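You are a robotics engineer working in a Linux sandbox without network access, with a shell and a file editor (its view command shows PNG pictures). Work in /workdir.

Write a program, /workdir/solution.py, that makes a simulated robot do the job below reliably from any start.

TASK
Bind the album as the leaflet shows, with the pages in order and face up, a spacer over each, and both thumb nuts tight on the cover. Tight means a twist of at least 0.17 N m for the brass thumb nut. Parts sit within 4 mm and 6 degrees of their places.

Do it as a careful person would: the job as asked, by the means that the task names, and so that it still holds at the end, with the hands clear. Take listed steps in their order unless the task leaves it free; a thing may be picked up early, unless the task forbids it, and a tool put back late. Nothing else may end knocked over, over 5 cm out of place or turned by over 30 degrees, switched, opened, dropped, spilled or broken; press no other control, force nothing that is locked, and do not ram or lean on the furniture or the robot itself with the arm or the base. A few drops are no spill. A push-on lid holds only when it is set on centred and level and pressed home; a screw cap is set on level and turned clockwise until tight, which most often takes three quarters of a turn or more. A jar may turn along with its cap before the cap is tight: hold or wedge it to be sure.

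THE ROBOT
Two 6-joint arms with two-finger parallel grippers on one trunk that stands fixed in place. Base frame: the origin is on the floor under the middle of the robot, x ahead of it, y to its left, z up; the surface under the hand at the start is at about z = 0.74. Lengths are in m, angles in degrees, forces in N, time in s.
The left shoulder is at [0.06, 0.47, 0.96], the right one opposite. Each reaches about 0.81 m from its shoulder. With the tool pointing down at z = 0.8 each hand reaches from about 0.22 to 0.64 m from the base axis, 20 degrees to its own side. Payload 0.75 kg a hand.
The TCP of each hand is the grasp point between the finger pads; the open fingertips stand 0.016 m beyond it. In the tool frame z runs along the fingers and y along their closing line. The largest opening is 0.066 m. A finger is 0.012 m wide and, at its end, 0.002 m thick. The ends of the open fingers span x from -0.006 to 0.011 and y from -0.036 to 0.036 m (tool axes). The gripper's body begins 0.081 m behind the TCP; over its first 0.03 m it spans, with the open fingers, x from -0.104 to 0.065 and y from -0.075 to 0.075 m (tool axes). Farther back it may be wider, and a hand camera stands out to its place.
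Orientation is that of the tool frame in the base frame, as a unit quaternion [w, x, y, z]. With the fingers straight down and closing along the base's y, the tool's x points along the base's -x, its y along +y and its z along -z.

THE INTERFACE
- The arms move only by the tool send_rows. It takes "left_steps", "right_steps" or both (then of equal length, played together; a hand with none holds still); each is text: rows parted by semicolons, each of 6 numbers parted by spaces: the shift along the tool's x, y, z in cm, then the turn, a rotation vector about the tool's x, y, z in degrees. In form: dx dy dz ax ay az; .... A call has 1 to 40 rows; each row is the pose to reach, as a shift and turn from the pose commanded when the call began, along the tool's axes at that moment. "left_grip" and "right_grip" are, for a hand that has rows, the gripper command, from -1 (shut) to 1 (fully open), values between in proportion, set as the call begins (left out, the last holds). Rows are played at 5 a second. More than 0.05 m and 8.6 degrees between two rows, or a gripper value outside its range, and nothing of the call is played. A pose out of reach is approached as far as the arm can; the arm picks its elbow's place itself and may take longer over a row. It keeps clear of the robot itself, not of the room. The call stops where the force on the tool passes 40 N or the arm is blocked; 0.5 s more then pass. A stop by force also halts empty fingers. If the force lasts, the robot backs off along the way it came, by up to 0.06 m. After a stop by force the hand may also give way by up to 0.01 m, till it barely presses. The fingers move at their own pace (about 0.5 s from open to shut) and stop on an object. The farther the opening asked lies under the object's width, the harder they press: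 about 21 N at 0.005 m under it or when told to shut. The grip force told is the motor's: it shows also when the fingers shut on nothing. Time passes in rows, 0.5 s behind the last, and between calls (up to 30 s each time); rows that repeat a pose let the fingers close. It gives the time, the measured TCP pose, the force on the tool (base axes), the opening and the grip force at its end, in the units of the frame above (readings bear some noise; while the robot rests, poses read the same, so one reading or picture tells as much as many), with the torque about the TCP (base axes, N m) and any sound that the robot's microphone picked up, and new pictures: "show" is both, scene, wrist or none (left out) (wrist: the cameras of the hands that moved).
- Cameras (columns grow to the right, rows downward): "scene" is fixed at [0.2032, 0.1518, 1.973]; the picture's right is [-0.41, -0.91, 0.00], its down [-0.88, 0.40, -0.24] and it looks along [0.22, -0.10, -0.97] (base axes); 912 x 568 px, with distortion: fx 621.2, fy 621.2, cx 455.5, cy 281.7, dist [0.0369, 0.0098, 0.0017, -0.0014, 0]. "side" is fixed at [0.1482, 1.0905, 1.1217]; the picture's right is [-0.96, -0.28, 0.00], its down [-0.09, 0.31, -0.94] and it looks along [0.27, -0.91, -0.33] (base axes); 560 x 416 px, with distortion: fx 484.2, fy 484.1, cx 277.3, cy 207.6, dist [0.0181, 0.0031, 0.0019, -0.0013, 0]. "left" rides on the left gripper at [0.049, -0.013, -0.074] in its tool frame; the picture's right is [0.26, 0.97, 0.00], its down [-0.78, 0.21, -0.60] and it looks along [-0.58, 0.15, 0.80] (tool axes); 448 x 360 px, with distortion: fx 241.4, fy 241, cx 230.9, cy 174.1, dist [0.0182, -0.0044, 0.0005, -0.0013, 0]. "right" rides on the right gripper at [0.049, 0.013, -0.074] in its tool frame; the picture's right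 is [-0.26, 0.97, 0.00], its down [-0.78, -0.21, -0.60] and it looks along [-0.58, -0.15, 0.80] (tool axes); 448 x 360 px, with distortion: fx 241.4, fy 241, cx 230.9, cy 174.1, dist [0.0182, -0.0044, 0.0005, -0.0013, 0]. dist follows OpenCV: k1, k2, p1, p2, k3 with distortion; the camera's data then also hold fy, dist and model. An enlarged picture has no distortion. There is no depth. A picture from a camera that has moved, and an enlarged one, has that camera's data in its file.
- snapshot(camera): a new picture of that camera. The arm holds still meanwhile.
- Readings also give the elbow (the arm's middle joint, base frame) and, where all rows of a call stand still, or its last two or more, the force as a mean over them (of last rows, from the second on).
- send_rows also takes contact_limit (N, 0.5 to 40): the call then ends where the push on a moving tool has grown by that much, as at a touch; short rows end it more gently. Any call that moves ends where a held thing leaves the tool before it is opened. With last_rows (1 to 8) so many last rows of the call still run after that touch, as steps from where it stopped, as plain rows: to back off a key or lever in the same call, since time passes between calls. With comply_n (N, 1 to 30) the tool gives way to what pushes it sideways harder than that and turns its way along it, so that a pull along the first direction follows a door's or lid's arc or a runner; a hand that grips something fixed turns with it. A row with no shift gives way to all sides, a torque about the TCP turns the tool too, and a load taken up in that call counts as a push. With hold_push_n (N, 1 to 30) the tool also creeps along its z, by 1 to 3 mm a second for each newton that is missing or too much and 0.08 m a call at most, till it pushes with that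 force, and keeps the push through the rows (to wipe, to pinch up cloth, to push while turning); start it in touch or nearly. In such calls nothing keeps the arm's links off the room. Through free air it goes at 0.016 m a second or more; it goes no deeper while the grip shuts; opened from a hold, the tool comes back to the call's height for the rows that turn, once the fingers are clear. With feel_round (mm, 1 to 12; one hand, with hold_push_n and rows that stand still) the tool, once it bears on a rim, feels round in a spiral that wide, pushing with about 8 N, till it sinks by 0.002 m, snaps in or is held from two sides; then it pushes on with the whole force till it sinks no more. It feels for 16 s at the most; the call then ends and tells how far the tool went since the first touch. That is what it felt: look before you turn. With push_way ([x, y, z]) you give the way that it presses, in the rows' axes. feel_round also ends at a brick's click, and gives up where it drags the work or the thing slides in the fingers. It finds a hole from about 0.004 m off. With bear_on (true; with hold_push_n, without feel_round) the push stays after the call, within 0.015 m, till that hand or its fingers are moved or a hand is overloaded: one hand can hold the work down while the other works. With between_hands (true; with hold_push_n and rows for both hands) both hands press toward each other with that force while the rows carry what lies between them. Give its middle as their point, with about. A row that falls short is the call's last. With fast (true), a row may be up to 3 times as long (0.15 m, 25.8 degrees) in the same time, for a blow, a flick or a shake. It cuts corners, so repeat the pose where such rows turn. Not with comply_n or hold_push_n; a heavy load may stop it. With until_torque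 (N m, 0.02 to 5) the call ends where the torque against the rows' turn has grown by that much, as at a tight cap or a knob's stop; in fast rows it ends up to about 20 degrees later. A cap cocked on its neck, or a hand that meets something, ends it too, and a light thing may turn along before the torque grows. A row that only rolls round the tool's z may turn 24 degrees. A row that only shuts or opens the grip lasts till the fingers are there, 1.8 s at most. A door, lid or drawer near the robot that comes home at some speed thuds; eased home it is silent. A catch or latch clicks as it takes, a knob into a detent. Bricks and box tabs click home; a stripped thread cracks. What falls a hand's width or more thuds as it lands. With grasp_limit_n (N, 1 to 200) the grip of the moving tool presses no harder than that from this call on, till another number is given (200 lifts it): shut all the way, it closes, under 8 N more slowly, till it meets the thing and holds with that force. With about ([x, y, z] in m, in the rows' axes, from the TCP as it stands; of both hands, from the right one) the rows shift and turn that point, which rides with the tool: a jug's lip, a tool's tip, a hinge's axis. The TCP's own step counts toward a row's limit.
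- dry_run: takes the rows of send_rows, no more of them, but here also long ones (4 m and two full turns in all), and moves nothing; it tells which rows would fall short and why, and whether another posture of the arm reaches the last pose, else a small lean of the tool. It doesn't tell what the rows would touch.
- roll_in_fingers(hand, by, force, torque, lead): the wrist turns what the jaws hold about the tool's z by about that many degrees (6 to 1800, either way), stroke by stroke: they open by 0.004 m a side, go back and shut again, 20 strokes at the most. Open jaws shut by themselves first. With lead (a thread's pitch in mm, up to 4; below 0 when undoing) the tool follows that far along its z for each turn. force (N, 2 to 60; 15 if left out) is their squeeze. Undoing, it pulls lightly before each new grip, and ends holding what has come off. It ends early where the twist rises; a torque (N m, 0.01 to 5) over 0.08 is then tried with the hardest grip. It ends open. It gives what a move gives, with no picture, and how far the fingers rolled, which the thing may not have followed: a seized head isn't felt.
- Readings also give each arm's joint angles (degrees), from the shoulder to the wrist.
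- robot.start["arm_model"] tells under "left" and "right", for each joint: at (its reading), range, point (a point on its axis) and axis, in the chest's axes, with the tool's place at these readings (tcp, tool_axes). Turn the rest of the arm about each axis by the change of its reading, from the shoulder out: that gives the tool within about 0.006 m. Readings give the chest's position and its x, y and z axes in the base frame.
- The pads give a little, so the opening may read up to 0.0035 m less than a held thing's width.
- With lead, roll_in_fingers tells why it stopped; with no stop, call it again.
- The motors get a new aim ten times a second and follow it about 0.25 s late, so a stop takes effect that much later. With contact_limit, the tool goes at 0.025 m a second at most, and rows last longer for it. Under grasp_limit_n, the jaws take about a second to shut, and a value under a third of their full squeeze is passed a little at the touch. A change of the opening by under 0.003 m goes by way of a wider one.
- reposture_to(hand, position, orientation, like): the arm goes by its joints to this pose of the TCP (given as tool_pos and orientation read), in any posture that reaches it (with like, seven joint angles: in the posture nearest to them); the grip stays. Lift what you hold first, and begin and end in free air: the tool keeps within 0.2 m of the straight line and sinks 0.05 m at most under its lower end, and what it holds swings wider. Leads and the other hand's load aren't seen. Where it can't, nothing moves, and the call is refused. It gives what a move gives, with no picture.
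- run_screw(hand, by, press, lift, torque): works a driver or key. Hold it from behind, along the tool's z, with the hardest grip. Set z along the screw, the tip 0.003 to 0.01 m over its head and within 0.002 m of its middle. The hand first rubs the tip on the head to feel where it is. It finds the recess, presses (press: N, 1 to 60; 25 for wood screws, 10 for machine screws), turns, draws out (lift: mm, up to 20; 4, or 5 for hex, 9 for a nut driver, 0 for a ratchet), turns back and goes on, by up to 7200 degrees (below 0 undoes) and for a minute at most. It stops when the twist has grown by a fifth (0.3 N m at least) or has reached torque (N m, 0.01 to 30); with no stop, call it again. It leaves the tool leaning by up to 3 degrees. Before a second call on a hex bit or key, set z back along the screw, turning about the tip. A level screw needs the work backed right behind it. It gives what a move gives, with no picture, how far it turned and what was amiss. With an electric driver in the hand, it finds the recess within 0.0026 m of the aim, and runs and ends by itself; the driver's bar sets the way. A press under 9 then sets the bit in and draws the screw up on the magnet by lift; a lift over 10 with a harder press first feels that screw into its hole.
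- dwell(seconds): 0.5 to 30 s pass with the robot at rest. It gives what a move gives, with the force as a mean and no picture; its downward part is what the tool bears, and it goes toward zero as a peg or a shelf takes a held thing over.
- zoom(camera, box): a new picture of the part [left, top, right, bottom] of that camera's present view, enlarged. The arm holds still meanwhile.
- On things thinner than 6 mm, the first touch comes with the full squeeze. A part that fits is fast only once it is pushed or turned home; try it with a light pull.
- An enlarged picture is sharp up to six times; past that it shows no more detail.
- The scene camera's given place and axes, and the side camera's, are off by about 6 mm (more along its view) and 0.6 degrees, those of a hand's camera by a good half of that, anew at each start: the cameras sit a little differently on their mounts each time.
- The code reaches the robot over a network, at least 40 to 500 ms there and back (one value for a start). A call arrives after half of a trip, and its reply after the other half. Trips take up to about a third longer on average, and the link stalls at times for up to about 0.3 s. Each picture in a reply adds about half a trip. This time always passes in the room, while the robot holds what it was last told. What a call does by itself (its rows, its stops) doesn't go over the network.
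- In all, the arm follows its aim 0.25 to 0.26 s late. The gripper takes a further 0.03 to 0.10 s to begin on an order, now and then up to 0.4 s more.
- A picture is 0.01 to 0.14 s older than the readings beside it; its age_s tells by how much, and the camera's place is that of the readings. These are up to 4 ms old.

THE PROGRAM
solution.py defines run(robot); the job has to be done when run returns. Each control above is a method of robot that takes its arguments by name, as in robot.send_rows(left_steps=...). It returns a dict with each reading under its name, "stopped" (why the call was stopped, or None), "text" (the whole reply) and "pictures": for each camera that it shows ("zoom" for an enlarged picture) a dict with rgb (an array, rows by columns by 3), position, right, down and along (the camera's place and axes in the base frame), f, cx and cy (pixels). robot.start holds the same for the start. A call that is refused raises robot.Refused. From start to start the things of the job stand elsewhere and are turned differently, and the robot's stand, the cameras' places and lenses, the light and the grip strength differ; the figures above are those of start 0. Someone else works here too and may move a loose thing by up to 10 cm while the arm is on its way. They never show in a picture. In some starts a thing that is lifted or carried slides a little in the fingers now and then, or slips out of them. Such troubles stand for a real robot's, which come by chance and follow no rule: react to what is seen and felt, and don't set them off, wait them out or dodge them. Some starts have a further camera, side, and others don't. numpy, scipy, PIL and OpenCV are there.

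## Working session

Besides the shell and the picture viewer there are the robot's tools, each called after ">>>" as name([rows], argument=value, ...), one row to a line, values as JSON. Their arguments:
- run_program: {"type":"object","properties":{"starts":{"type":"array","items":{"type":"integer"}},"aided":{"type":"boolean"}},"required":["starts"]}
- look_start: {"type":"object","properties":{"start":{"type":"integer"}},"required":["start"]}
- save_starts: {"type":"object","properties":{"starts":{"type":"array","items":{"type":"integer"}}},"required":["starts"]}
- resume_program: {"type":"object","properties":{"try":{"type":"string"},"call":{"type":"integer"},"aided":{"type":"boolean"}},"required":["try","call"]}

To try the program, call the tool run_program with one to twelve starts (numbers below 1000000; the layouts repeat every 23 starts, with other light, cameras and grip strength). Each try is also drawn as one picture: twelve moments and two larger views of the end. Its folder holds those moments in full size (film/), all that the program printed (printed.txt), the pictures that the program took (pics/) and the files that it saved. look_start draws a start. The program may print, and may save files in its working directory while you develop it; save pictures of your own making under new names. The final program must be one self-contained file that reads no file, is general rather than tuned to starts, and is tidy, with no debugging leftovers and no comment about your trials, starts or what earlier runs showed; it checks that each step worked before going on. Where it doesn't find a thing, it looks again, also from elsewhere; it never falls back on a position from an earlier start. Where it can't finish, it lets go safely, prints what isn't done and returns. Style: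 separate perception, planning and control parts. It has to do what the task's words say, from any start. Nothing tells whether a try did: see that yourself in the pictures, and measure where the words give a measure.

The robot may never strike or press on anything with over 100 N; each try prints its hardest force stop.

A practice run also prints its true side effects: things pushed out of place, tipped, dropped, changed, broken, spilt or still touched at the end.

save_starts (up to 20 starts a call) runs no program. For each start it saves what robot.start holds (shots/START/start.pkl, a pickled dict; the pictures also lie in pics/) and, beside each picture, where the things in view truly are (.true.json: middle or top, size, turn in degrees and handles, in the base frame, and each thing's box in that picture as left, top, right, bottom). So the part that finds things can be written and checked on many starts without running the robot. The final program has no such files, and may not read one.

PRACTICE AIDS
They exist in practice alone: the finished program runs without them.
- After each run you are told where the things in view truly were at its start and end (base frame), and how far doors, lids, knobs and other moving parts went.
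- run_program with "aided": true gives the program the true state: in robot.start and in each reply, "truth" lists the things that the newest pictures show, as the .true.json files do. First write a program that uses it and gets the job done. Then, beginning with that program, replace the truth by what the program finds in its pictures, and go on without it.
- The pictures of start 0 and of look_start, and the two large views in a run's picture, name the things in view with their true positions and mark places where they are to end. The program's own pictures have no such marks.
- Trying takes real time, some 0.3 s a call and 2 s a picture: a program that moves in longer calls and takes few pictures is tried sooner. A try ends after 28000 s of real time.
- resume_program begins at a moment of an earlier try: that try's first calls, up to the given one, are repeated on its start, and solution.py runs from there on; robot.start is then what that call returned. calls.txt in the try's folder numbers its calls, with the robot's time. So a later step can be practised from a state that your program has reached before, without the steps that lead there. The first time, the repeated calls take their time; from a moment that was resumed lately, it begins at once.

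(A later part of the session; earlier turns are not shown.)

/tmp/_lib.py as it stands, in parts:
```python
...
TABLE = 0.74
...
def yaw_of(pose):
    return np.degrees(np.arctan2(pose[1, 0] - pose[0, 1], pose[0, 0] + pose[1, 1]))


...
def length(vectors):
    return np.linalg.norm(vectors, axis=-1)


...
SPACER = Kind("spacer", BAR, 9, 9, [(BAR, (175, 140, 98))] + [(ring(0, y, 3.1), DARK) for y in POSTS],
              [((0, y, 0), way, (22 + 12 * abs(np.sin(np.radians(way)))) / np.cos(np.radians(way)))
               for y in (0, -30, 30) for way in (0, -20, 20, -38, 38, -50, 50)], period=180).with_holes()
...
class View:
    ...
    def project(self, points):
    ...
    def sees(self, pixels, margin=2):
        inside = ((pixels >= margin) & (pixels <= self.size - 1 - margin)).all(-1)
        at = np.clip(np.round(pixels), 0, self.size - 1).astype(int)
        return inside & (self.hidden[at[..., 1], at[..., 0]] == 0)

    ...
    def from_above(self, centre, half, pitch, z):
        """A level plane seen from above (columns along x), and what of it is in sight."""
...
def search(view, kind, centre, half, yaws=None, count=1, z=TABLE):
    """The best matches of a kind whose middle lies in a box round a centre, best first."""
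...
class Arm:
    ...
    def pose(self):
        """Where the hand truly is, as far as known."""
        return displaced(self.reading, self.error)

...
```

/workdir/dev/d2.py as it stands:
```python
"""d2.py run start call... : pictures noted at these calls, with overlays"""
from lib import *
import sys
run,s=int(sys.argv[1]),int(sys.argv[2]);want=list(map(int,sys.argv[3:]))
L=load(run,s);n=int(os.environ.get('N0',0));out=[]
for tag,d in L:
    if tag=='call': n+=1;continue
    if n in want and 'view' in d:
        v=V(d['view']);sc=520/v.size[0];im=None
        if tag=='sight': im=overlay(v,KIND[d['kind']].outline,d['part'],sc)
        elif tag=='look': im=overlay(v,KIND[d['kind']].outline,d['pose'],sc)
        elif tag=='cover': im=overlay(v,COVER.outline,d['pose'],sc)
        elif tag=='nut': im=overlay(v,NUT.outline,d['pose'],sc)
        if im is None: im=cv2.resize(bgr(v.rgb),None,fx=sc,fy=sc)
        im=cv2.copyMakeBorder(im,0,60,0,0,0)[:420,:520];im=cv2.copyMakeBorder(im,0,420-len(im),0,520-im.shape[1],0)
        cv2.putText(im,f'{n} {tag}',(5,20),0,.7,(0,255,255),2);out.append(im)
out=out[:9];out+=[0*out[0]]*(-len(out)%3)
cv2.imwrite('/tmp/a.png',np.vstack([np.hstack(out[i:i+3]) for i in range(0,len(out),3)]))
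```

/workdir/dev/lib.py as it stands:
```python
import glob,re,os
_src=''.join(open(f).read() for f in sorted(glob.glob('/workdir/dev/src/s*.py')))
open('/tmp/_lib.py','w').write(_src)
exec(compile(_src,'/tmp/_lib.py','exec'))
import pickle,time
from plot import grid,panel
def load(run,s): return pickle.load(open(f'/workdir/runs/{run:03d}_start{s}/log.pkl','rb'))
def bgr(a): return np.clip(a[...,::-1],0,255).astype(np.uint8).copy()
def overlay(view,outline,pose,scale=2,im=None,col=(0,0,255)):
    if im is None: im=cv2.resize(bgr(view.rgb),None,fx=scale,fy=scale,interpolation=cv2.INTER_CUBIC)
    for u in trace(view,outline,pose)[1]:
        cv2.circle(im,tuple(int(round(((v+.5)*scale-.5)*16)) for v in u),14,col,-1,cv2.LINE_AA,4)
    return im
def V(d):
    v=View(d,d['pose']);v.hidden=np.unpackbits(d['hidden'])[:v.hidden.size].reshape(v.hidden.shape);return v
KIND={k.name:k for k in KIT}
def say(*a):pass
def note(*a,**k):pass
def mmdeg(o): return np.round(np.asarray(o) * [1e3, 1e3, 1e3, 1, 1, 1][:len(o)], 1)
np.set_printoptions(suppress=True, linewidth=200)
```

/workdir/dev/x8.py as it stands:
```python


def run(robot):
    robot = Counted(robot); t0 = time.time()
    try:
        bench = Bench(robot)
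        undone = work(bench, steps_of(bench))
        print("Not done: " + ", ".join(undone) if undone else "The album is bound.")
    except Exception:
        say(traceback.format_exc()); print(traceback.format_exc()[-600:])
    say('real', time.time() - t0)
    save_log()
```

View /workdir/runs/039_start11/film.png

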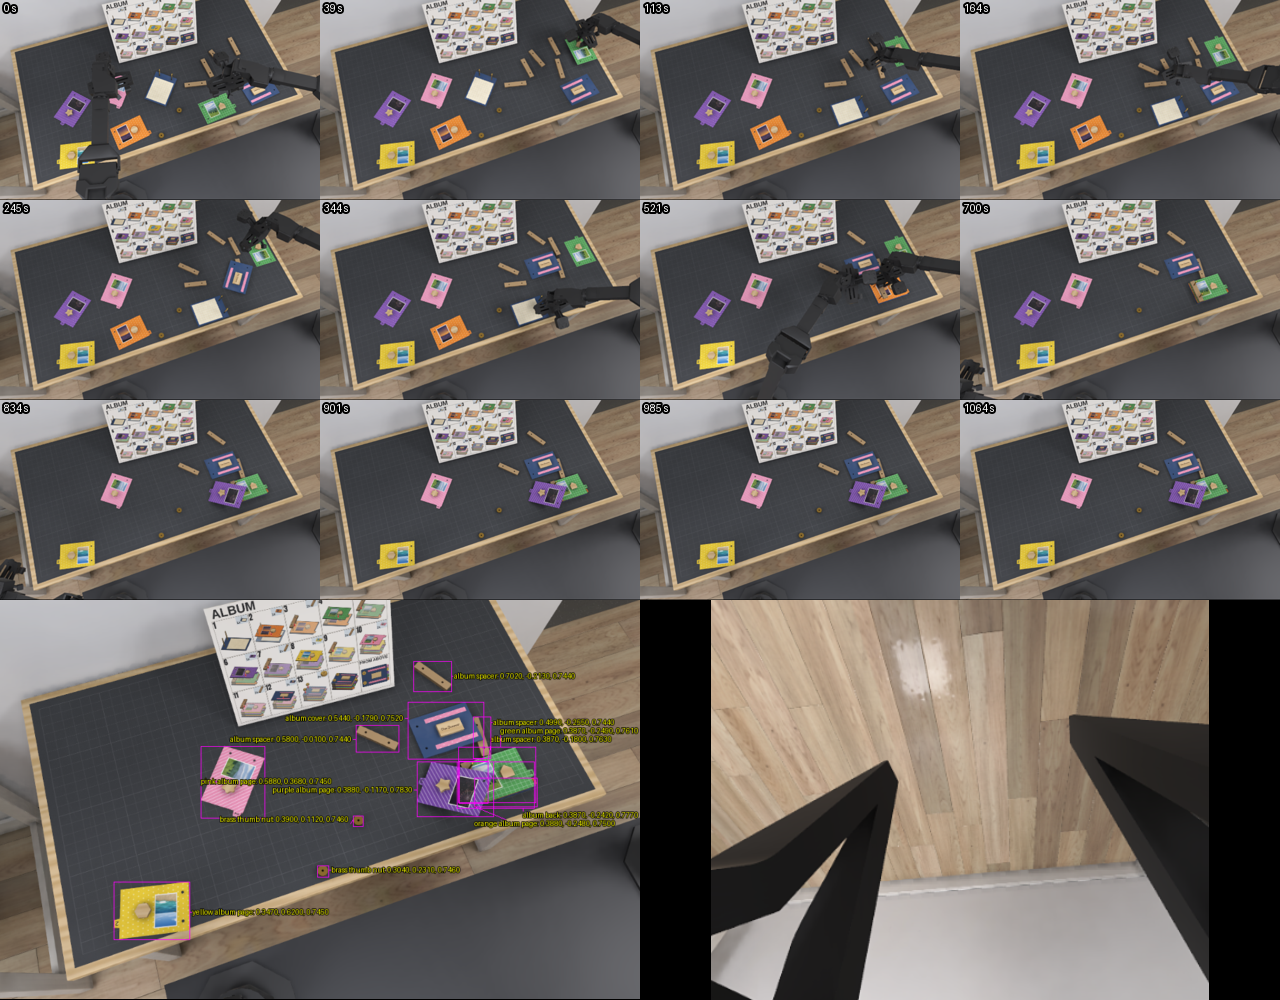

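```bash
cd /workdir/dev; python d2.py 39 11 248 250 257 265 277; grep -E "^\[25[0-7]\]" ../runs/039_start11/say.txt | grep settle; python - <<'E'
from lib import *
calls=[k for t,k in load(39,11) if t=='call']
for i in range(250,273):
    c=calls[i-1];r=c['reply'];kw=c['kw']
    tr=[(t['centre'],t['yaw'],t['tilt']) for t in r.get('truth') or [] if 'purple' in t['name']] if c['name']=='zoom' or 'show' in kw else ''
    print(i,c['name'][:4],[(k[:7],len(v.split(';')) if 'steps' in k else v) for k,v in kw.items() if k!='box'],r.get('right_tool_pos'),r.get('right_opening'),r.get('right_force'),tr)
E
```

```text
[251]   settle [[-0.8, 0.38, -0.15], [-0.8, 0.11, -0.22]]
[252]   settle [[0.18, 0.83, 0.16], [0.18, 0.83, 0.21]]
[253]   settle [[0.56, -0.21, -0.04], [0.56, -0.48, -0.25]]
[254]   settle [[0.15, -0.88, 0.0], [0.15, -0.74, -0.09]]
[255]   settle [[0.07, 0.39, 0.3], [0.07, 0.39, 0.33]]
250 zoom [('camera', 'left')] None None None [([0.388, -0.248, 0.827], -90.0, 0)]
251 send [('right_s', 10)] [0.3953, -0.2695, 0.8352] 0.0329 [-0.1, 0.7, 1.3] 
252 send [('right_s', 10)] [0.3966, -0.2689, 0.8356] 0.0329 [0.6, 0.0, 1.9] 
253 send [('right_s', 10)] [0.3967, -0.2701, 0.8352] 0.0286 [0.9, -0.6, 1.6] 
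254 send [('right_s', 10)] [0.3968, -0.2705, 0.8355] 0.0286 [0.6, -1.0, 1.7] 
255 send [('right_s', 10)] [0.3965, -0.2693, 0.8359] 0.0286 [0.9, 0.1, 2.2] 
256 send [('right_s', 6)] [0.3972, -0.269, 0.8311] 0.0284 [1.4, -1.3, 6.4] 
257 zoom [('camera', 'left')] None None None [([0.38, -0.245, 0.817], -78.0, 1)]
258 send [('right_s', 30)] [0.3934, -0.0974, 0.8568] 0.0284 [1.3, -9.9, 0.7] 
259 send [('right_s', 3), ('right_g', 0.5454545454545454)] [0.394, -0.0969, 0.8567] 0.0513 [2.9, -8.2, 1.3] 
260 send [('right_s', 40), ('right_g', 1.0)] [0.3938, -0.0971, 0.8567] 0.0659 [3.3, -7.6, 0.0] 
261 send [('right_s', 4), ('right_g', 1.0)] [0.3939, -0.0965, 0.8567] 0.0659 [2.7, -6.1, 1.6] 
262 send [('right_s', 40), ('right_g', 1.0)] [0.1154, -0.6379, 0.7847] 0.0659 [1.2, -2.9, -3.0] 
263 send [('right_s', 19), ('right_g', 1.0)] [0.1153, -0.637, 0.7849] 0.0659 [2.2, -1.1, -2.8] 
264 send [('right_s', 14), ('right_g', 1.0)] [0.1152, -0.6369, 0.7849] 0.0659 [1.9, -2.1, -3.4] 
265 zoom [('camera', 'left')] None None None [([0.388, -0.117, 0.783], 45.0, 28)]
266 zoom [('camera', 'left')] None None None [([0.388, -0.117, 0.783], 45.0, 28)]
267 send [('left_st', 40), ('left_gr', 1.0)] [0.1148, -0.6365, 0.7849] 0.0659 [0.8, -1.6, -2.1] 
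268 send [('left_st', 10), ('left_gr', 1.0)] [0.1147, -0.6365, 0.785] 0.0659 [1.3, -1.2, -2.0] 
269 send [('right_s', 40), ('show', 'wrist'), ('right_g', 1.0)] [0.1147, -0.6365, 0.785] 0.0659 [0.4, -0.4, -1.6] [([0.388, -0.117, 0.783], 45.0, 28)]
270 send [('right_s', 8), ('show', 'wrist'), ('right_g', 1.0)] [0.0826, -0.7847, 0.7719] 0.0659 [-0.1, 4.5, 1.9] [([0.388, -0.117, 0.783], 45.0, 28)]
271 send [('right_s', 27), ('right_g', 1.0)] [0.6606, -0.5255, 0.7668] 0.0659 [-12.7, 0.9, 3.2] 
272 send [('right_s', 40), ('right_g', 1.0)] [0.5398, -0.4924, 0.76] 0.0659 [-5.3, -0.6, 1.4] 
```

View /tmp/a.png

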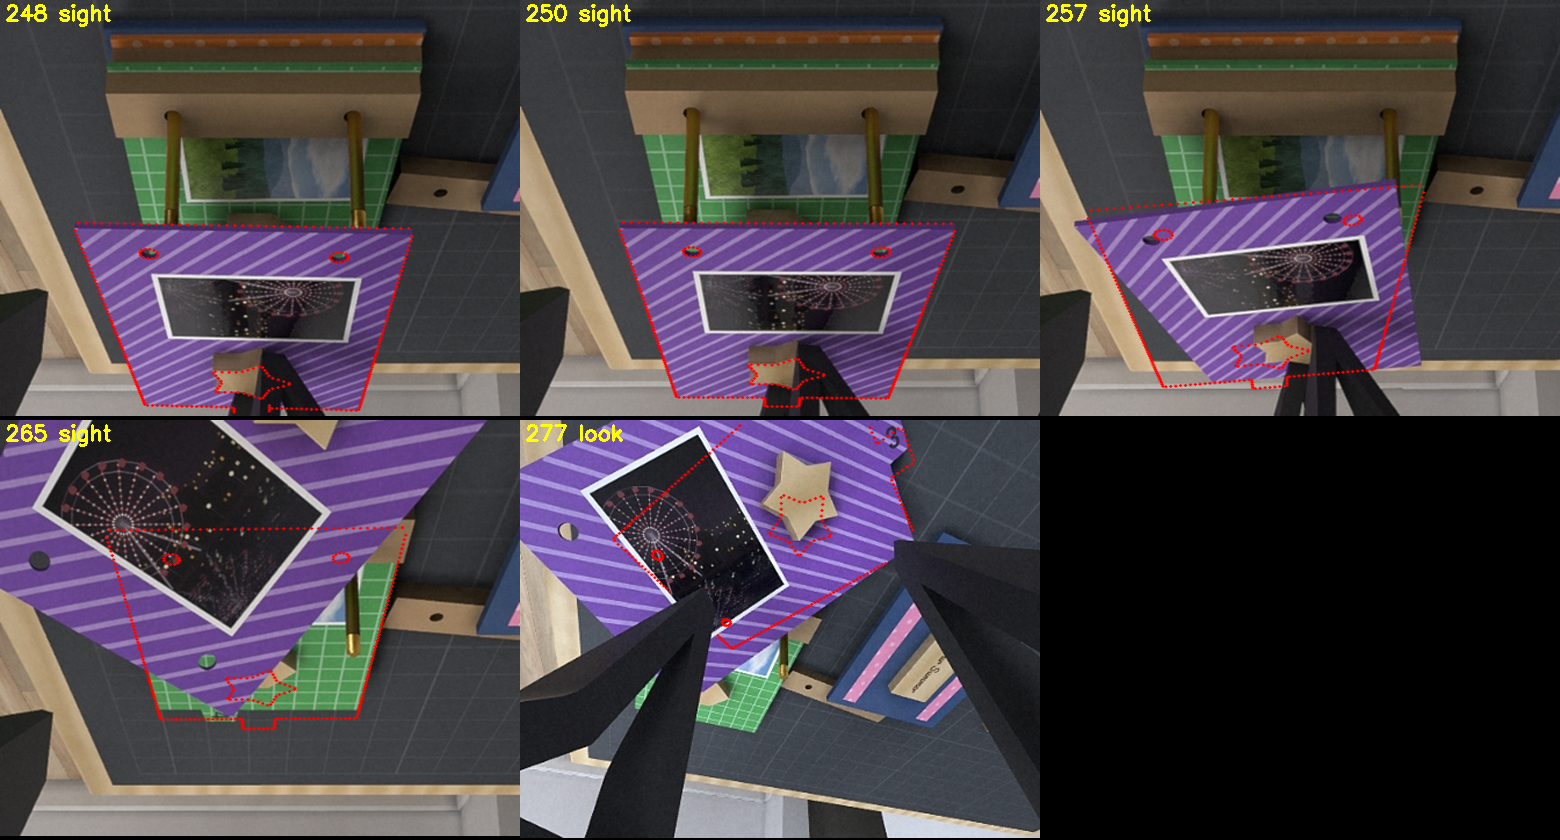

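```bash
cd /workdir/dev; python - <<'E'
from lib import *
calls=[k for t,k in load(39,11) if t=='call']
for i in (258,259,260,262,270,271):
    c=calls[i-1];r=c['reply']
    print(i,r['stopped'],'|',r['text'].split('\n')[0][:420])
print(calls[257]['reply']['text'][:1200]); print(calls[257]['reply'].keys())
E
grep -h "reach" ../runs/03[579]_*/say.txt | grep -v TROUBLE | cut -c1-140 | head -20
```

```text
258 None | t: 808.6
259 None | t: 810.4
260 None | t: 811.6
262 None | t: 819.5
270 None | t: 840.5
271 None | t: 844.8
t: 808.6
left_tool_pos: [0.3761, -0.0456, 0.9364]
left_orientation: [0.266, 0.751, 0.577, -0.178]
left_force: [-6.8, 4.4, -0.2]
left_moment: [-0.18, -0.33, 0.1]
left_opening: 0.0659
left_finger_force: 1.1
left_joint angles: [52.0, 32.9, 0.0, 73.4, 28.7, 45.3, -68.2]
left_elbow: [0.1909, 0.3021, 1.1791]
right_tool_pos: [0.3934, -0.0974, 0.8568]
right_orientation: [0.011, 0.814, -0.581, 0.006]
right_force: [1.3, -9.9, 0.7]
right_moment: [0.66, 0.66, -0.51]
right_opening: 0.0284
right_finger_force: 31.5
right_joint angles: [48.5, 36.2, 0.0, 75.4, -0.9, 69.5, -60.2]
right_elbow: [0.2091, -0.301, 1.1671]
right hand out of reach, approached as far as the arm can: row 21 (row 21: the arm would meet the other arm; short by 0.012 m and 8.0 degrees)
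right joints allow a turn about the tool's z of: [230.0, -110.0]
chest position: [-0.0, 0.0, 0.9599]
chest axes: [[1.0, 0.0, 0.0], [0.0, 1.0, 0.0], [0.0, 0.0, 1.0]]
dict_keys(['stopped', 'text', 't', 'left_tool_pos', 'left_orientation', 'left_force', 'left_moment', 'left_opening', 'left_finger_force', 'left_joint angles', 'left_elbow', 'right_tool_pos', 'right_orientation', 'right_force', 'right_moment', 'right_opening', 'right_finger_force', 'right_joint angles', 'right_elbow', 'right hand out of reach, approached as far as the arm can', "right joints allow a turn about the tool's z of", 'chest position', 'chest axes', 'truth'])
right hand out of reach, approached as far as the arm can: row 1 (row 1: the arm would meet the robot's body; short by 0.012 m and 1.0 degre
[258] reach right hed as far as the arm can: row 21 (row 21: the arm would meet the other arm; short by 0.012 m and 8.0 degrees)
[261] reach right oached as far as the arm can: row 1 (row 1: the arm would meet the other arm; short by 0.02 m and 5.0 degrees)
[263] reach right ed as far as the arm can: row 1 (row 1: the arm would meet the robot's body; short by 0.027 m and 5.0 degrees)
[264] reach right ed as far as the arm can: row 1 (row 1: the arm would meet the robot's body; short by 0.039 m and 3.0 degrees)
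[271] reach right r as the arm can: row 15 (row 15: joint 2 at its end (1 is at the shoulder); short by 0.011 m and 2.0 degrees)
```

```bash
cd /workdir/dev; python - <<'E'
from lib import *
import glob
for f in sorted(glob.glob('../runs/0[23]*_start*/log.pkl')):
    try: L=pickle.load(open(f,'rb'))
    except Exception as e: continue
    calls=[k for t,k in L if t=='call']
    grips=0;prev={}
    for i,c in enumerate(calls):
        r=c['reply'];kw=c['kw']
        for side in('left','right'):
            if side+'_steps' in kw:
                if kw.get(side+'_grip')==-1 and r[side+'_opening']>0.0015: grips+=1;prev[side]=(r['t'],r[side+'_tool_pos'],r[side+'_opening'])
                elif side+'_grip' in kw: prev.pop(side,None)
                elif side in prev:
                    if r['stopped'] and 'left the tool' in r['stopped']:
                        print(f[8:19],'DROP call',i+1,'grip#',grips,'dt %.1f'%(r['t']-prev[side][0]),prev[side][1],r[side+'_tool_pos'],'rows',len(kw[side+'_steps'].split(';')),r['stopped'][:18]);prev.pop(side)
                    elif abs(r[side+'_opening']-prev[side][2])>0.002:
                        print(f[8:19],'   opening',i+1,'grip#',grips,'dt %.1f'%(r['t']-prev[side][0]),prev[side][2],r[side+'_opening']);prev[side]=prev[side][:2]+(r[side+'_opening'],)
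E
for s in 9 10 12 13 14 16; do echo == $s; grep -E "sight" ../runs/039_start$s/say.txt | python3 -c "
import sys,re
for l in sys.stdin:
    m=re.search(r'surprise \[(.*?)\]',l); v=list(map(float,m.group(1).split()))
    sh=float(re.search(r'share (\S+)',l).group(1))
    if max(abs(v[0]),abs(v[1]))>4 or abs(v[5])>2.5 or abs(v[3])>2.5 or sh<0.7: print(l[:150].rstrip())
"; done
```

```text
027_start2/ DROP call 38 grip# 8 dt 2.3 [0.3243, -0.1376, 0.8308] [0.3289, -0.1407, 0.8308] rows 23 stopped in row 7 (
035_start1/ DROP call 37 grip# 3 dt 2.2 [0.4691, 0.0841, 0.7736] [0.474, 0.0519, 0.8341] rows 40 stopped in row 9 (
035_start1/    opening 484 grip# 25 dt 36.7 0.0329 0.0
035_start3/    opening 497 grip# 26 dt 2.0 0.0228 0.0
037_start6/ DROP call 427 grip# 20 dt 2.2 [0.4974, -0.45, 0.7593] [0.5104, -0.4549, 0.8356] rows 8 stopped in row 8 (
039_start10 DROP call 581 grip# 40 dt 3.9 [0.5097, -0.2139, 0.8298] [0.5083, -0.2177, 0.8216] rows 17 stopped in row 7 (
039_start11 DROP call 62 grip# 5 dt 3.9 [0.365, -0.2995, 0.7611] [0.5034, -0.1788, 0.8014] rows 17 stopped in row 15 
039_start11    opening 253 grip# 15 dt 33.6 0.0329 0.0286
== 9
[97] sight orange page share 0.93 0.97 rel [-3.1 -4.7 86.5 -0.4  0.6  0.9] surprise [-4.  -4.4 -1.5 -0.4  0.4 -0.2] album [ 0.3 -0.5  0.1  0.2]
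[333] sight spacer share 0.87 0.74 rel [-1.3  0.1 42.9  0.3  0.1 -2.9] surprise [-0.3  0.1  0.7  0.2  0.  -3. ] album [-0.1  0.3  0.   0.1]
== 10
[64] sight orange page share 0.91 1.00 rel [-7.3  1.5 80.5  0.  -0.1  2.3] surprise [-8.4  0.9 -5.4  0.   0.1 -0.3] album [0.3 0.1 0.4 0.1]
[76] sight orange page share 0.93 0.94 rel [-0.3  0.4  9.1  0.3 -0.2  0.8] surprise [ 1.1 -4.6 -0.3 -0.1 -0.3  1. ] album [ 5.3  1.8 -0.1 -1.6]
[203] sight purple page share 0.95 0.84 rel [-0.4 -0.2 30.1  2.4  1.5 -0.5] surprise [ 0.7  0.9  2.8  2.9  1.3 -0.5] album [-0.2 -0.  -0.1  0.4]
[237] sight spacer share 0.89 0.87 rel [-0.2  0.6 66.   1.4  0.2  1.1] surprise [ 0.9 -5.4  9.2 -0.3  0.1  1.4] album [ 1.3  0.7 -0.4 -0.2]
== 12
[63] sight orange page share 0.91 0.96 rel [ 6.6  4.9 83.8 -1.   0.  -1.8] surprise [ 5.4  4.1 -2.5 -0.7 -0.2  0.1] album [ 0.  -0.6  0.4 -0.1]
== 13
== 14
[90] sight spacer share 0.88 0.64 rel [-5.6  1.   9.3 -0.3 -0.7  0.1] surprise [-5.6  1.   2.3 -0.3 -0.7  0.1] album [ 4.7 -1.1 -1.5 -0.8]
[257] sight spacer share 0.99 0.81 rel [ 2.4 -1.3 84.7 -0.4 -1.2  1.1] surprise [ 5.2 -0.4 -0.6 -0.1 -0.5  1.1] album [ 0.1  3.8 -1.4 -0.3]
== 16
[62] sight orange page share 0.90 0.95 rel [-3.3  3.  81.8 -0.2 -1.1  1. ] surprise [-4.7  3.9 -4.7  0.1 -1.  -0.8] album [ 0.1  2.1 -0.9  0.5]
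[82] sight spacer share 0.91 0.85 rel [-5.7  2.4 84.7 -0.8 -0.4 -0.7] surprise [-5.8  1.9  0.9 -0.1 -0.8 -0.4] album [ 0.2 -0.   0.4 -0. ]
[214] sight spacer share 0.93 0.71 rel [-1.1 -0.5 34.3 -5.1  0.1 -0.2] surprise [ 0.2  0.   0.7 -5.1 -0.1  0.1] album [-0.4  0.7 -0.2  0. ]
[285] sight spacer share 0.83 0.74 rel [ 3.5  0.5 41.1 -0.6 -0.2  5.6] surprise [ 3.2  0.4 -2.2 -0.5  0.   5.8] album [ 0.1  0.  -0.2 -0.1]
```

```bash
cd /workdir; for s in 10 12 13; do echo == $s; grep -B3 -A3 -E "stopped.*(force|blocked)" runs/039_start$s/say.txt | cut -c1-190; done; grep -B4 -A3 "left the tool" runs/039_start10/say.txt | cut -c1-160|head -12; cat dev/simplan.py
```

```text
== 10
[233]   settle [[0.35, -0.27, -0.3], [0.23, 0.0, -0.12]]
[235] sight spacer share 0.99 0.82 rel [-0.2  0.3 67.2 -0.  -0.2  0.1] surprise [ 0.5 -0.1 -0.1  0.1 -0.1 -0.2] album [-0.  -0.1  0.4 -0. ]
[237] sight spacer share 0.89 0.87 rel [-0.2  0.6 66.   1.4  0.2  1.1] surprise [ 0.9 -5.4  9.2 -0.3  0.1  1.4] album [ 1.3  0.7 -0.4 -0.2]
[238] stopped right stopped in row 11 (right hand): the force on the tool passed its limit at 40 N (the readings are from after the stop); the commanded pose is now the measured one
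[241] sight spacer share 0.94 0.88 rel [-0.9  0.1 29.2 -0.9 -0.  -1.1] surprise [-0.9  0.1  0.2 -0.9 -0.  -1.1] album [-2.9 -1.3  0.2  1. ]
[241] CHECKPOINT threading the yellow page
[245] map album 0.69 [-2.6 -3.9  0.   0.   0.   0.2]
== 12
[331]   settle [[0.15, 0.21, 0.23], [0.08, 0.34, 0.43]]
[333] sight spacer share 0.98 0.73 rel [-0.9  0.8 68.6  0.1 -0.   0.2] surprise [-0.7 -0.1  0.6 -0.2  0.   0.2] album [ 0.3 -0.5 -0.6  0.1]
[335] sight spacer share 0.96 0.77 rel [-1.2  0.8 67.7  0.3  0.1  0.5] surprise [-0.1 -0.6  0.5 -0.1  0.   0.4] album [ 0.6  0.2 -0.5 -0.2]
[336] stopped right stopped in row 6 (right hand): the force on the tool passed its limit at 40 N (the readings are from after the stop); the commanded pose is now the measured one
[339] sight spacer share 0.97 0.73 rel [-0.7 -0.5 51.6  0.1  0.5 -0. ] surprise [-0.7 -0.5  0.6  0.1  0.5 -0. ] album [-0.6  0.3  0.5 -0.2]
[339] CHECKPOINT threading the cover
[339] move cover right tilt 0  [ 0.372 -0.543] -> None
== 13
[104]   settle [[-1.52, 0.19, -0.46], [-1.51, 0.14, -0.85]]
[105]   settle [[0.43, -0.08, 0.2], [0.37, 0.23, 0.57]]
[107] sight spacer share 0.95 0.84 rel [-0.4  0.6 67.8  0.2  0.1  0.2] surprise [0.  0.3 0.  0.  0.2 0. ] album [ 0.  -0.3 -0.1 -0. ]
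[108] stopped right stopped in row 6 (right hand): the force on the tool passed its limit at 40 N (the readings are from after the stop); the commanded pose is now the measured one
[111] sight spacer share 0.97 0.79 rel [-0.8 -0.4  7.7 -0.  -0.1 -0.1] surprise [-0.8 -0.4  0.7 -0.  -0.1 -0.1] album [ 0.7  0.5 -0.1  0. ]
[111] CHECKPOINT threading the green page
[111] move green page right tilt 0  [ 0.598 -0.257] -> None
[575]   miss [-1.1 -0.1 -1.6 -0.2  0.3  0. ]
[576] regrip share 0.88 [-0.1 -0.1 -0.3]
[576]   miss [-1.5 -1.3 -1.3 -0.2  0.4  0. ]
[579] gripped 0.0215
[581] stopped right stopped in row 7 (right hand): the held thing left the tool; the commanded pose is now the measured one
[581] TROUBLE fastening a nut the right arm was stopped in row 7 (right hand): the held thing left the tool; the commanded pose is now the measured one 
[586] map album 0.78 [-15.   -0.2  -1.9   0.    0.    6.4]
[586] map 0 of 0 []
[587] cover share 0.73 [ 1.1  0.2  0.5  0.1 -0.2 -0.1]
# planner only, on the true layouts
from lib import *
import lib,sys
from layouts import things as tr
from a21 import kind_of,truth_pose
def table_of(s):
    st=pickle.load(open(f'../shots/{s}/start.pkl','rb'))
    v=View(st['pictures']['scene']);v.pose=pose_from_grid(v)
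    image, seen, corner = v.from_above((0.55, 0.0), (0.45, 0.85), 0.004, TABLE)
    xs, ys = (corner[i] + .004 * np.arange(seen.shape[1 - i]) for i in (0, 1))
    # paint the rim over the arms
    look=features(image);look-=np.median(look[:,abs(ys)<.6][:,:,(xs>.5)&(xs<.65)],axis=(1,2))[:,None,None]
    wood=((look[0]>.6)&(look[2]<-.15))[abs(ys)<.45].mean(0);near=xs[(wood>.5)&(xs<.36)].max(initial=.19)
    class W:
        def from_above(self,*a):
            im=image.copy();im[:,(xs<=near)&(xs>near-.02)]=WOOD;return im,seen,corner
    return Table(W())
def simulate(s,seed=None):
    tb=table_of(s);P=Planner(tb);rng=np.random.default_rng(seed)
    P.things=[Thing(kind_of(t['name']),truth_pose(t)) for t in tr(s) if 'leaf' not in t['name']]
    if seed is not None:
        for t in P.things:
            for _ in range(50 if rng.random()<.4 else 0):
                a=rng.uniform(0,7);d=rng.uniform(.03,.1);m=t.middle
                p=shift(m[0]+d*np.cos(a),m[1]+d*np.sin(a),TABLE)@turn(z=yaw_of(t.pose)+rng.uniform(-25,25))@shift(*-t.kind.middle);n=Thing(t.kind,p)
                if tb.holds(n.footprint).all() and min(gaps_to(o,t.kind,p[None])[0] for o in [tb.leaflet]+[o.footprint for o in P.things if o is not t])>.01 and min(length(n.middle[:2]-l.shoulder[:2]) for l in LINKAGES.values())<.66: t.pose=p;break
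    out=[];t0=time.time();hops=0
    try:
        for k in KIT:
            if not any(t.kind is k for t in P.things): out.append('(no %s)'%k.name);continue
            for i in range(12):
                m=P.next_move(k);g=m.grasp
                if m.pose is None: P.things.remove(m.thing);out.append(f'+{g.tilt or ""}');break
                site=P.is_site(m);hops+=1
                P.route(m.side,m.thing.pose@g.hold,m.pose@g.hold,carry(inverse(g.hold),np.c_[k.body,0*k.body[:,0]]))
                m.thing.pose=shift(*rng.normal(0,.004,2))@m.pose;out.append(f'{m.thing.kind.name[:3]}:{m.side[0]}{g.tilt or ""}'+('!%d'%(g.width/MM) if g.rough else ''))
                if site: P.album=m.thing;P.things.remove(m.thing);out.append('|');break
            else: raise Trouble('loop')
    except Trouble as e: out.append('TROUBLE '+str(e))
    print(s,np.round([tb.near,tb.leaflet[:,0].min()],2),None if P.album is None else (*np.round(P.album.pose[:2,3],2).tolist(),round(yaw_of(P.album.pose))),'%ds'%(time.time()-t0),hops,' '.join(out),flush=True)
    return P
if __name__=='__main__':
    a=[x for x in sys.argv[1:] if not x.startswith('s')];seed=[int(x[1:]) for x in sys.argv[1:] if x.startswith('s')]
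    for s in (map(int,a) if a else range(23)): simulate(s,seed[0]*100+s if seed else None)
```

```bash
cd /workdir/dev; (timeout 560 python simplan.py 0 1 2 3 4 5 6 7 8 9 10 11 > /tmp/p1.txt &  timeout 560 python simplan.py 12 13 14 15 16 17 18 19 20 21 22 > /tmp/p2.txt; wait); cat /tmp/p1.txt /tmp/p2.txt | cut -c1-260; awk '/CHECKPOINT threading the spacer/{n++} n>=5' ../runs/039_start13/say.txt | head -12 | cut -c1-160; grep table ../runs/039_start13/say.txt
```

```text
0 [0.28 0.73] (0.37, -0.2, -90) 8s 9 cov:r bac:r-40 | spa:r gre:r ora:l + + + + pur:l + + yel:l + +10 pin:l-10 + +10 + + nut:l +
1 [0.23 0.6 ] (0.39, -0.19, -60) 5s 8 gre:r spa:r bac:r33 | ora:l +10 + + + pur:l +-10 + yel:l +-10 + pin:l +-10 + + + nut:r-10 +
2 [0.22 0.66] (0.35, -0.15, -90) 5s 8 gre:r bac:r-18 | ora:l + + + + pur:l + + yel:l + + pin:l + spa:r-18!22 + + + nut:l-10 +
3 [0.23 0.67] (0.36, -0.18, -90) 5s 8 gre:r bac:r-33 | ora:l10 +10 + + + pur:l-18 + + yel:l18 + + pin:l-10 + +-10 + nut:l10 + nut:l +
4 [0.28 0.71] (0.4, -0.25, -70) 5s 11 cov:r bac:r-26 | ora:l +-10 + + + pur:l + spa:r-18 + yel:l + spa:r-18 + pin:l + spa:l-10 + + nut:r-18 + nut:l-18 +
5 [0.33 0.72] (0.4, -0.18, -90) 7s 10 gre:r bac:r | nut:r ora:l +10 + + + pur:l +-10 spa:r26!37 + yel:l +-10 spa:r26 + pin:l-18 +-10 spa:r33!27 + + + +
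6 [0.19 0.6 ] (0.42, -0.24, -90) 8s 11 bac:l spa:r bac:r10 | gre:r ora:l + + + + pur:l + + yel:l10 + + pin:l + spa:r-18 + cov:r26 + + nut:l-10 +
7 [0.23 0.67] (0.34, -0.16, -90) 4s 6 gre:r bac:r | ora:l +-10 + + + pur:l +-10 + yel:l +-10 + pin:l +-10 + + + +
8 [0.23 0.63] (0.37, -0.19, -90) 8s 11 bac:l cov:r bac:r18 | gre:r ora:l + + + + pur:l-10 + + yel:l10 + +-10 pin:l + spa:l + + nut:l10 + nut:l +
9 [0.33 0.77] (0.41, -0.2, -90) 8s 11 gre:r cov:r bac:r-18 | nut:r ora:l +10 + + + pur:l-10 +10 spa:r26!22 + yel:l-18 +-10 spa:r26!22 + pin:l-18 +-10 spa:r33!22 + + + +
10 [0.27 0.71] (0.48, -0.22, -60) 6s 9 spa:r bac:r-18 | spa:r-10 ora:l +-10 + + + pur:l +10 + yel:l +-10 spa:r-10 + pin:l-10 +10 spa:r26!27 + + + +
11 [0.28 0.71] (0.36, -0.19, -90) 7s 11 gre:r bac:l-18 cov:r bac:r | ora:l + + + +-10 pur:l + +-10 yel:l + +10 pin:l + spa:r-18 + + nut:l + nut:l +
12 [0.28 0.7 ] (0.37, -0.21, -60) 5s 8 gre:r bac:r-26 | nut:r ora:l-10 + + + + pur:l-10 + + yel:l-18 + +-10 pin:l-10 + + + + nut:l +
13 [0.23 0.68] (0.41, -0.2, -80) 9s 14 gre:r bac:l spa:r bac:r | ora:l + + + spa:r26!37 + pur:l + spa:r-18!22 + yel:l + spa:r-18!22 + pin:l + spa:l-18!22 + + nut:l + nut:l +
14 [0.27 0.75] (0.38, -0.19, -90) 5s 8 gre:r bac:r | ora:l-10 + + + + pur:l-18 + +-10 yel:l-10 + spa:r-18 + pin:l-10 + spa:r33!22 + + + +
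15 [0.28 0.72] (0.41, -0.22, -90) 6s 11 bac:l cov:r bac:r | ora:l +-10 + + + pur:l + + yel:l + spa:r26!48 + pin:l + spa:l-40!48 + + nut:r-33 + nut:l-18 +
16 [0.23 0.63] (0.44, -0.22, -90) 6s 10 spa:r bac:r-40 | gre:r ora:l10 + + + + pur:l-10 + +-10 yel:l + spa:r33!37 + pin:l + spa:l + + + nut:l +
17 [0.23 0.7 ] (0.45, -0.23, -90) 6s 10 bac:l-10 cov:r bac:r-10 | ora:l10 +10 + + + pur:l-10 + + yel:l-10 + spa:r-40!48 + pin:l-10 + spa:l + + + nut:l +
18 [0.19 0.66] (0.38, -0.18, -90) 5s 7 gre:r bac:r-18 | ora:l + + + + pur:l-18 + + yel:l + + pin:l + spa:r-40!48 + + + +
19 [0.23 0.64] (0.46, -0.23, -70) 7s 8 spa:r spa:r bac:r-18 | nut:r-10 ora:l + + + + pur:l + + yel:l + +-10 pin:l + +10 + + +
20 [0.23 0.67] (0.44, -0.22, -60) 7s 10 bac:l18 spa:r spa:r bac:r-10 | ora:l +10 + + + pur:l + + yel:l + +-10 pin:l + spa:r-18!22 + + + nut:l +
21 [0.19 0.59] (0.37, -0.25, -90) 7s 10 gre:r10 bac:l cov:r bac:r | ora:l + + + + pur:l + + yel:l18 +10 + pin:l + +10 + nut:l + nut:l-18 +
22 [0.24 0.65] (0.4, -0.22, -80) 7s 9 spa:r cov:r bac:r-26 | nut:r ora:l + + + + pur:l + + yel:l + + pin:l + spa:r26!27 + + + +
[366] CHECKPOINT threading the spacer
[370] map album 0.85 [ 0.7 -1.5  0.   0.   0.  -1.1]
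[370] map 3 of 4 []
[371] scan right ['spacer']
[372] scan right ['spacer']
[373] scan right ['spacer']
[374] scan right ['spacer']
[375] scan right ['spacer']
[376] scan right ['spacer']
[378] scan left ['spacer']
[379] scan left ['spacer']
[380] scan left ['spacer']
[0] CHECKPOINT mapping the table
[7] table True [ 0.234  0.802 -0.458  0.682]
```

```bash
cd /workdir/dev; python - <<'E'
from lib import *
L=load(39,13);n=0;out=[]
for tag,d in L:
    if tag=='call': n+=1
    if tag=='map' and n==370:
        v=V(d['view']);im,seen,c=v.from_above((0.27,0.0),(0.13,0.13),0.0005,TABLE+.009);out.append(cv2.resize(bgr(im),(448,448))[:360])
        for t in search(v,SPACER,(0.27,0.0),(0.12,0.12),count=3): print(n,t.middle,yaw_of(t.pose),t.score)
    if tag=='scan' and n<384:
        v=V(d['view']);u=v.project(np.array([0.228,0.01,0.749]))
        if v.sees(u):
            out.append(bgr(v.rgb))
            for t in search(v,SPACER,(0.27,0.0),(0.12,0.12),count=2): print(n,t.middle,yaw_of(t.pose),t.score)
print(len(out))
cv2.imwrite('/tmp/a.png',np.hstack(out[:4]))
E
```

```text
370 [0.2315 0.011  0.74  ] 172.5 0.5957427024841309
370 [ 0.22325 -0.1045   0.74   ] 0.0 0.5740423202514648
370 [0.22325 0.121   0.74   ] 0.0 0.5420084595680237
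1
```

View /tmp/a.png

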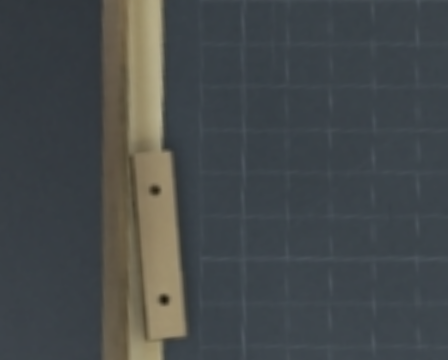

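```bash
cd /workdir/dev; python - <<'E'
from lib import *
L=load(39,13);n=0;vs=[]
for tag,d in L:
    if tag=='call': n+=1
    if tag=='scan' and n<385: vs.append(V(d['view']))
xs=np.arange(0.15,0.8,0.025);ys=np.arange(0.8,-0.7,-0.025)
P=np.stack(np.meshgrid(xs,ys,indexing='ij')+[np.full((len(xs),len(ys)),TABLE)],-1) if 0 else np.dstack([*np.meshgrid(xs,ys,indexing='ij'),np.full((len(xs),len(ys)),TABLE)])
cov=0
for v in vs:
    front=((P-v.eye)@v.pose[:3,2])>0.05
    cov=cov+(v.sees(v.project(P),10)&front&(length(P-v.eye)<0.45))
for i in range(len(xs)-1,-1,-1): print('%.3f'%xs[i],''.join('.' if c==0 else str(c) for c in cov[i]))
print(len(vs),[np.round(v.eye,2).tolist() for v in vs[:6]])
cv2.imwrite('/tmp/a.png',np.hstack([bgr(v.rgb) for v in vs[:6:2]+vs[3:4]]))
E
```

```text
0.775 .11111111111........1111111111....111111111111.......1111111
0.750 .11111111111.1......111111111111..11111111111......111111111
0.725 ..1111111111.11.....11111111111...11111111111.....11.1111111
0.700 ...111111111.11111..1111111111.....1111111111...2211.1111111
0.675 ....111122221122221.111111111.......111111111111222222222211
0.650 .....12222222222332222111111.........11111222222322222222222
0.625 ..1122222222222222222222211.1......11.1222222222212122222222
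0.600 11122222222222.112222222222.21.....12.122222222221..22222222
0.575 11222222232111.112222222223322....1222222222222221..11232222
0.550 11122222212111...22222222333332...133233223222222...12222222
0.525 .111222111222....111113233333331..333323324311111...22211122
0.500 ...111111122211..122122222122431.1453311233311221.1122211111
0.475 ......111112212222211232211223331444421124331122222122211111
0.450 ......11111222222221123311123333544442111443112222222211111.
0.425 111111111112222221111333111233355544441123432111222222111111
0.400 111111111111222111112332211233555554432234442111112221111111
0.375 .11111111111211111112333322225555554334444443111111121111111
0.350 ..11111111.......1112222333334555554344444333111.......11111
0.325 ....1111............1122222344455544433333221............111
0.300 .....1...............11111114444544432222221...............1
0.275 ......................111112444434444222221.................
0.250 .......................1111222223343332221..................
0.225 ........................1122221....333221...................
0.200 .........................2222.....113331....................
0.175 ..........................1211....122321....................
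0.150 ...........................1111..12221......................
13 [[0.18, -0.24, 0.99], [0.18, -0.23, 0.99], [0.29, -0.34, 0.99], [0.32, -0.5, 0.99], [0.28, -0.06, 1.0], [0.47, -0.26, 0.99]]
```

View /tmp/a.png

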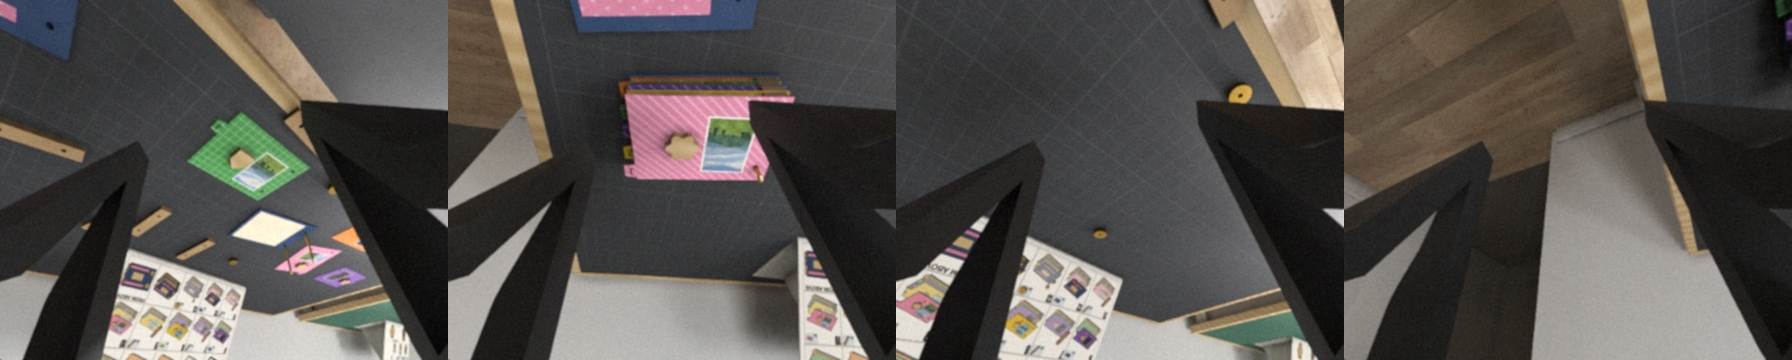

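```bash
cd /workdir/dev; ls; ls src; wc -l src/*.py devlog.py x8.py; cat build.sh
```

```text
a12.py
a13.py
a14.py
a15.py
a16.py
a17.py
a18.py
a19.py
a20.py
a21.py
a22.py
a23.py
b1.py
b2.py
b3.py
b4.py
b5.py
b6.py
b7.py
b8.py
b9.py
build.sh
c1.py
c2.py
c3.py
d1.py
d2.py
d3.py
d4.py
d5.py
d6.py
d7.py
d8.py
d9.py
devlog.py
e1.py
e2.py
e3.py
e4.py
e5.py
e6.py
e7.py
e8.py
e9.py
ed.py
explib.py
gridlib.py
layouts.py
lib.py
old
plot.py
simplan.py
src
x1.py
x10.py
x2.py
x3.py
x4.py
x5.py
x6.py
x7.py
x8.py
x9.py
s0_base.py
s1_parts.py
s2_vision.py
s3_find.py
s3x_sight.py
s4_plan.py
s5_arm.py
s6_job.py
s7_bind.py
s8_nuts.py
s9_main.py
  216 src/s0_base.py
  175 src/s1_parts.py
  242 src/s2_vision.py
  162 src/s3_find.py
   89 src/s3x_sight.py
  294 src/s4_plan.py
  178 src/s5_arm.py
  233 src/s6_job.py
  172 src/s7_bind.py
  176 src/s8_nuts.py
   44 src/s9_main.py
   46 devlog.py
   12 x8.py
 2039 total
#!/bin/bash
cd /workdir && LC_ALL=C && cat $(ls dev/src/s*.py) dev/devlog.py dev/$1 > solution.py && python -c "import solution" && (python -m pyflakes solution.py 2>/dev/null | grep -v redefinition | head)
```

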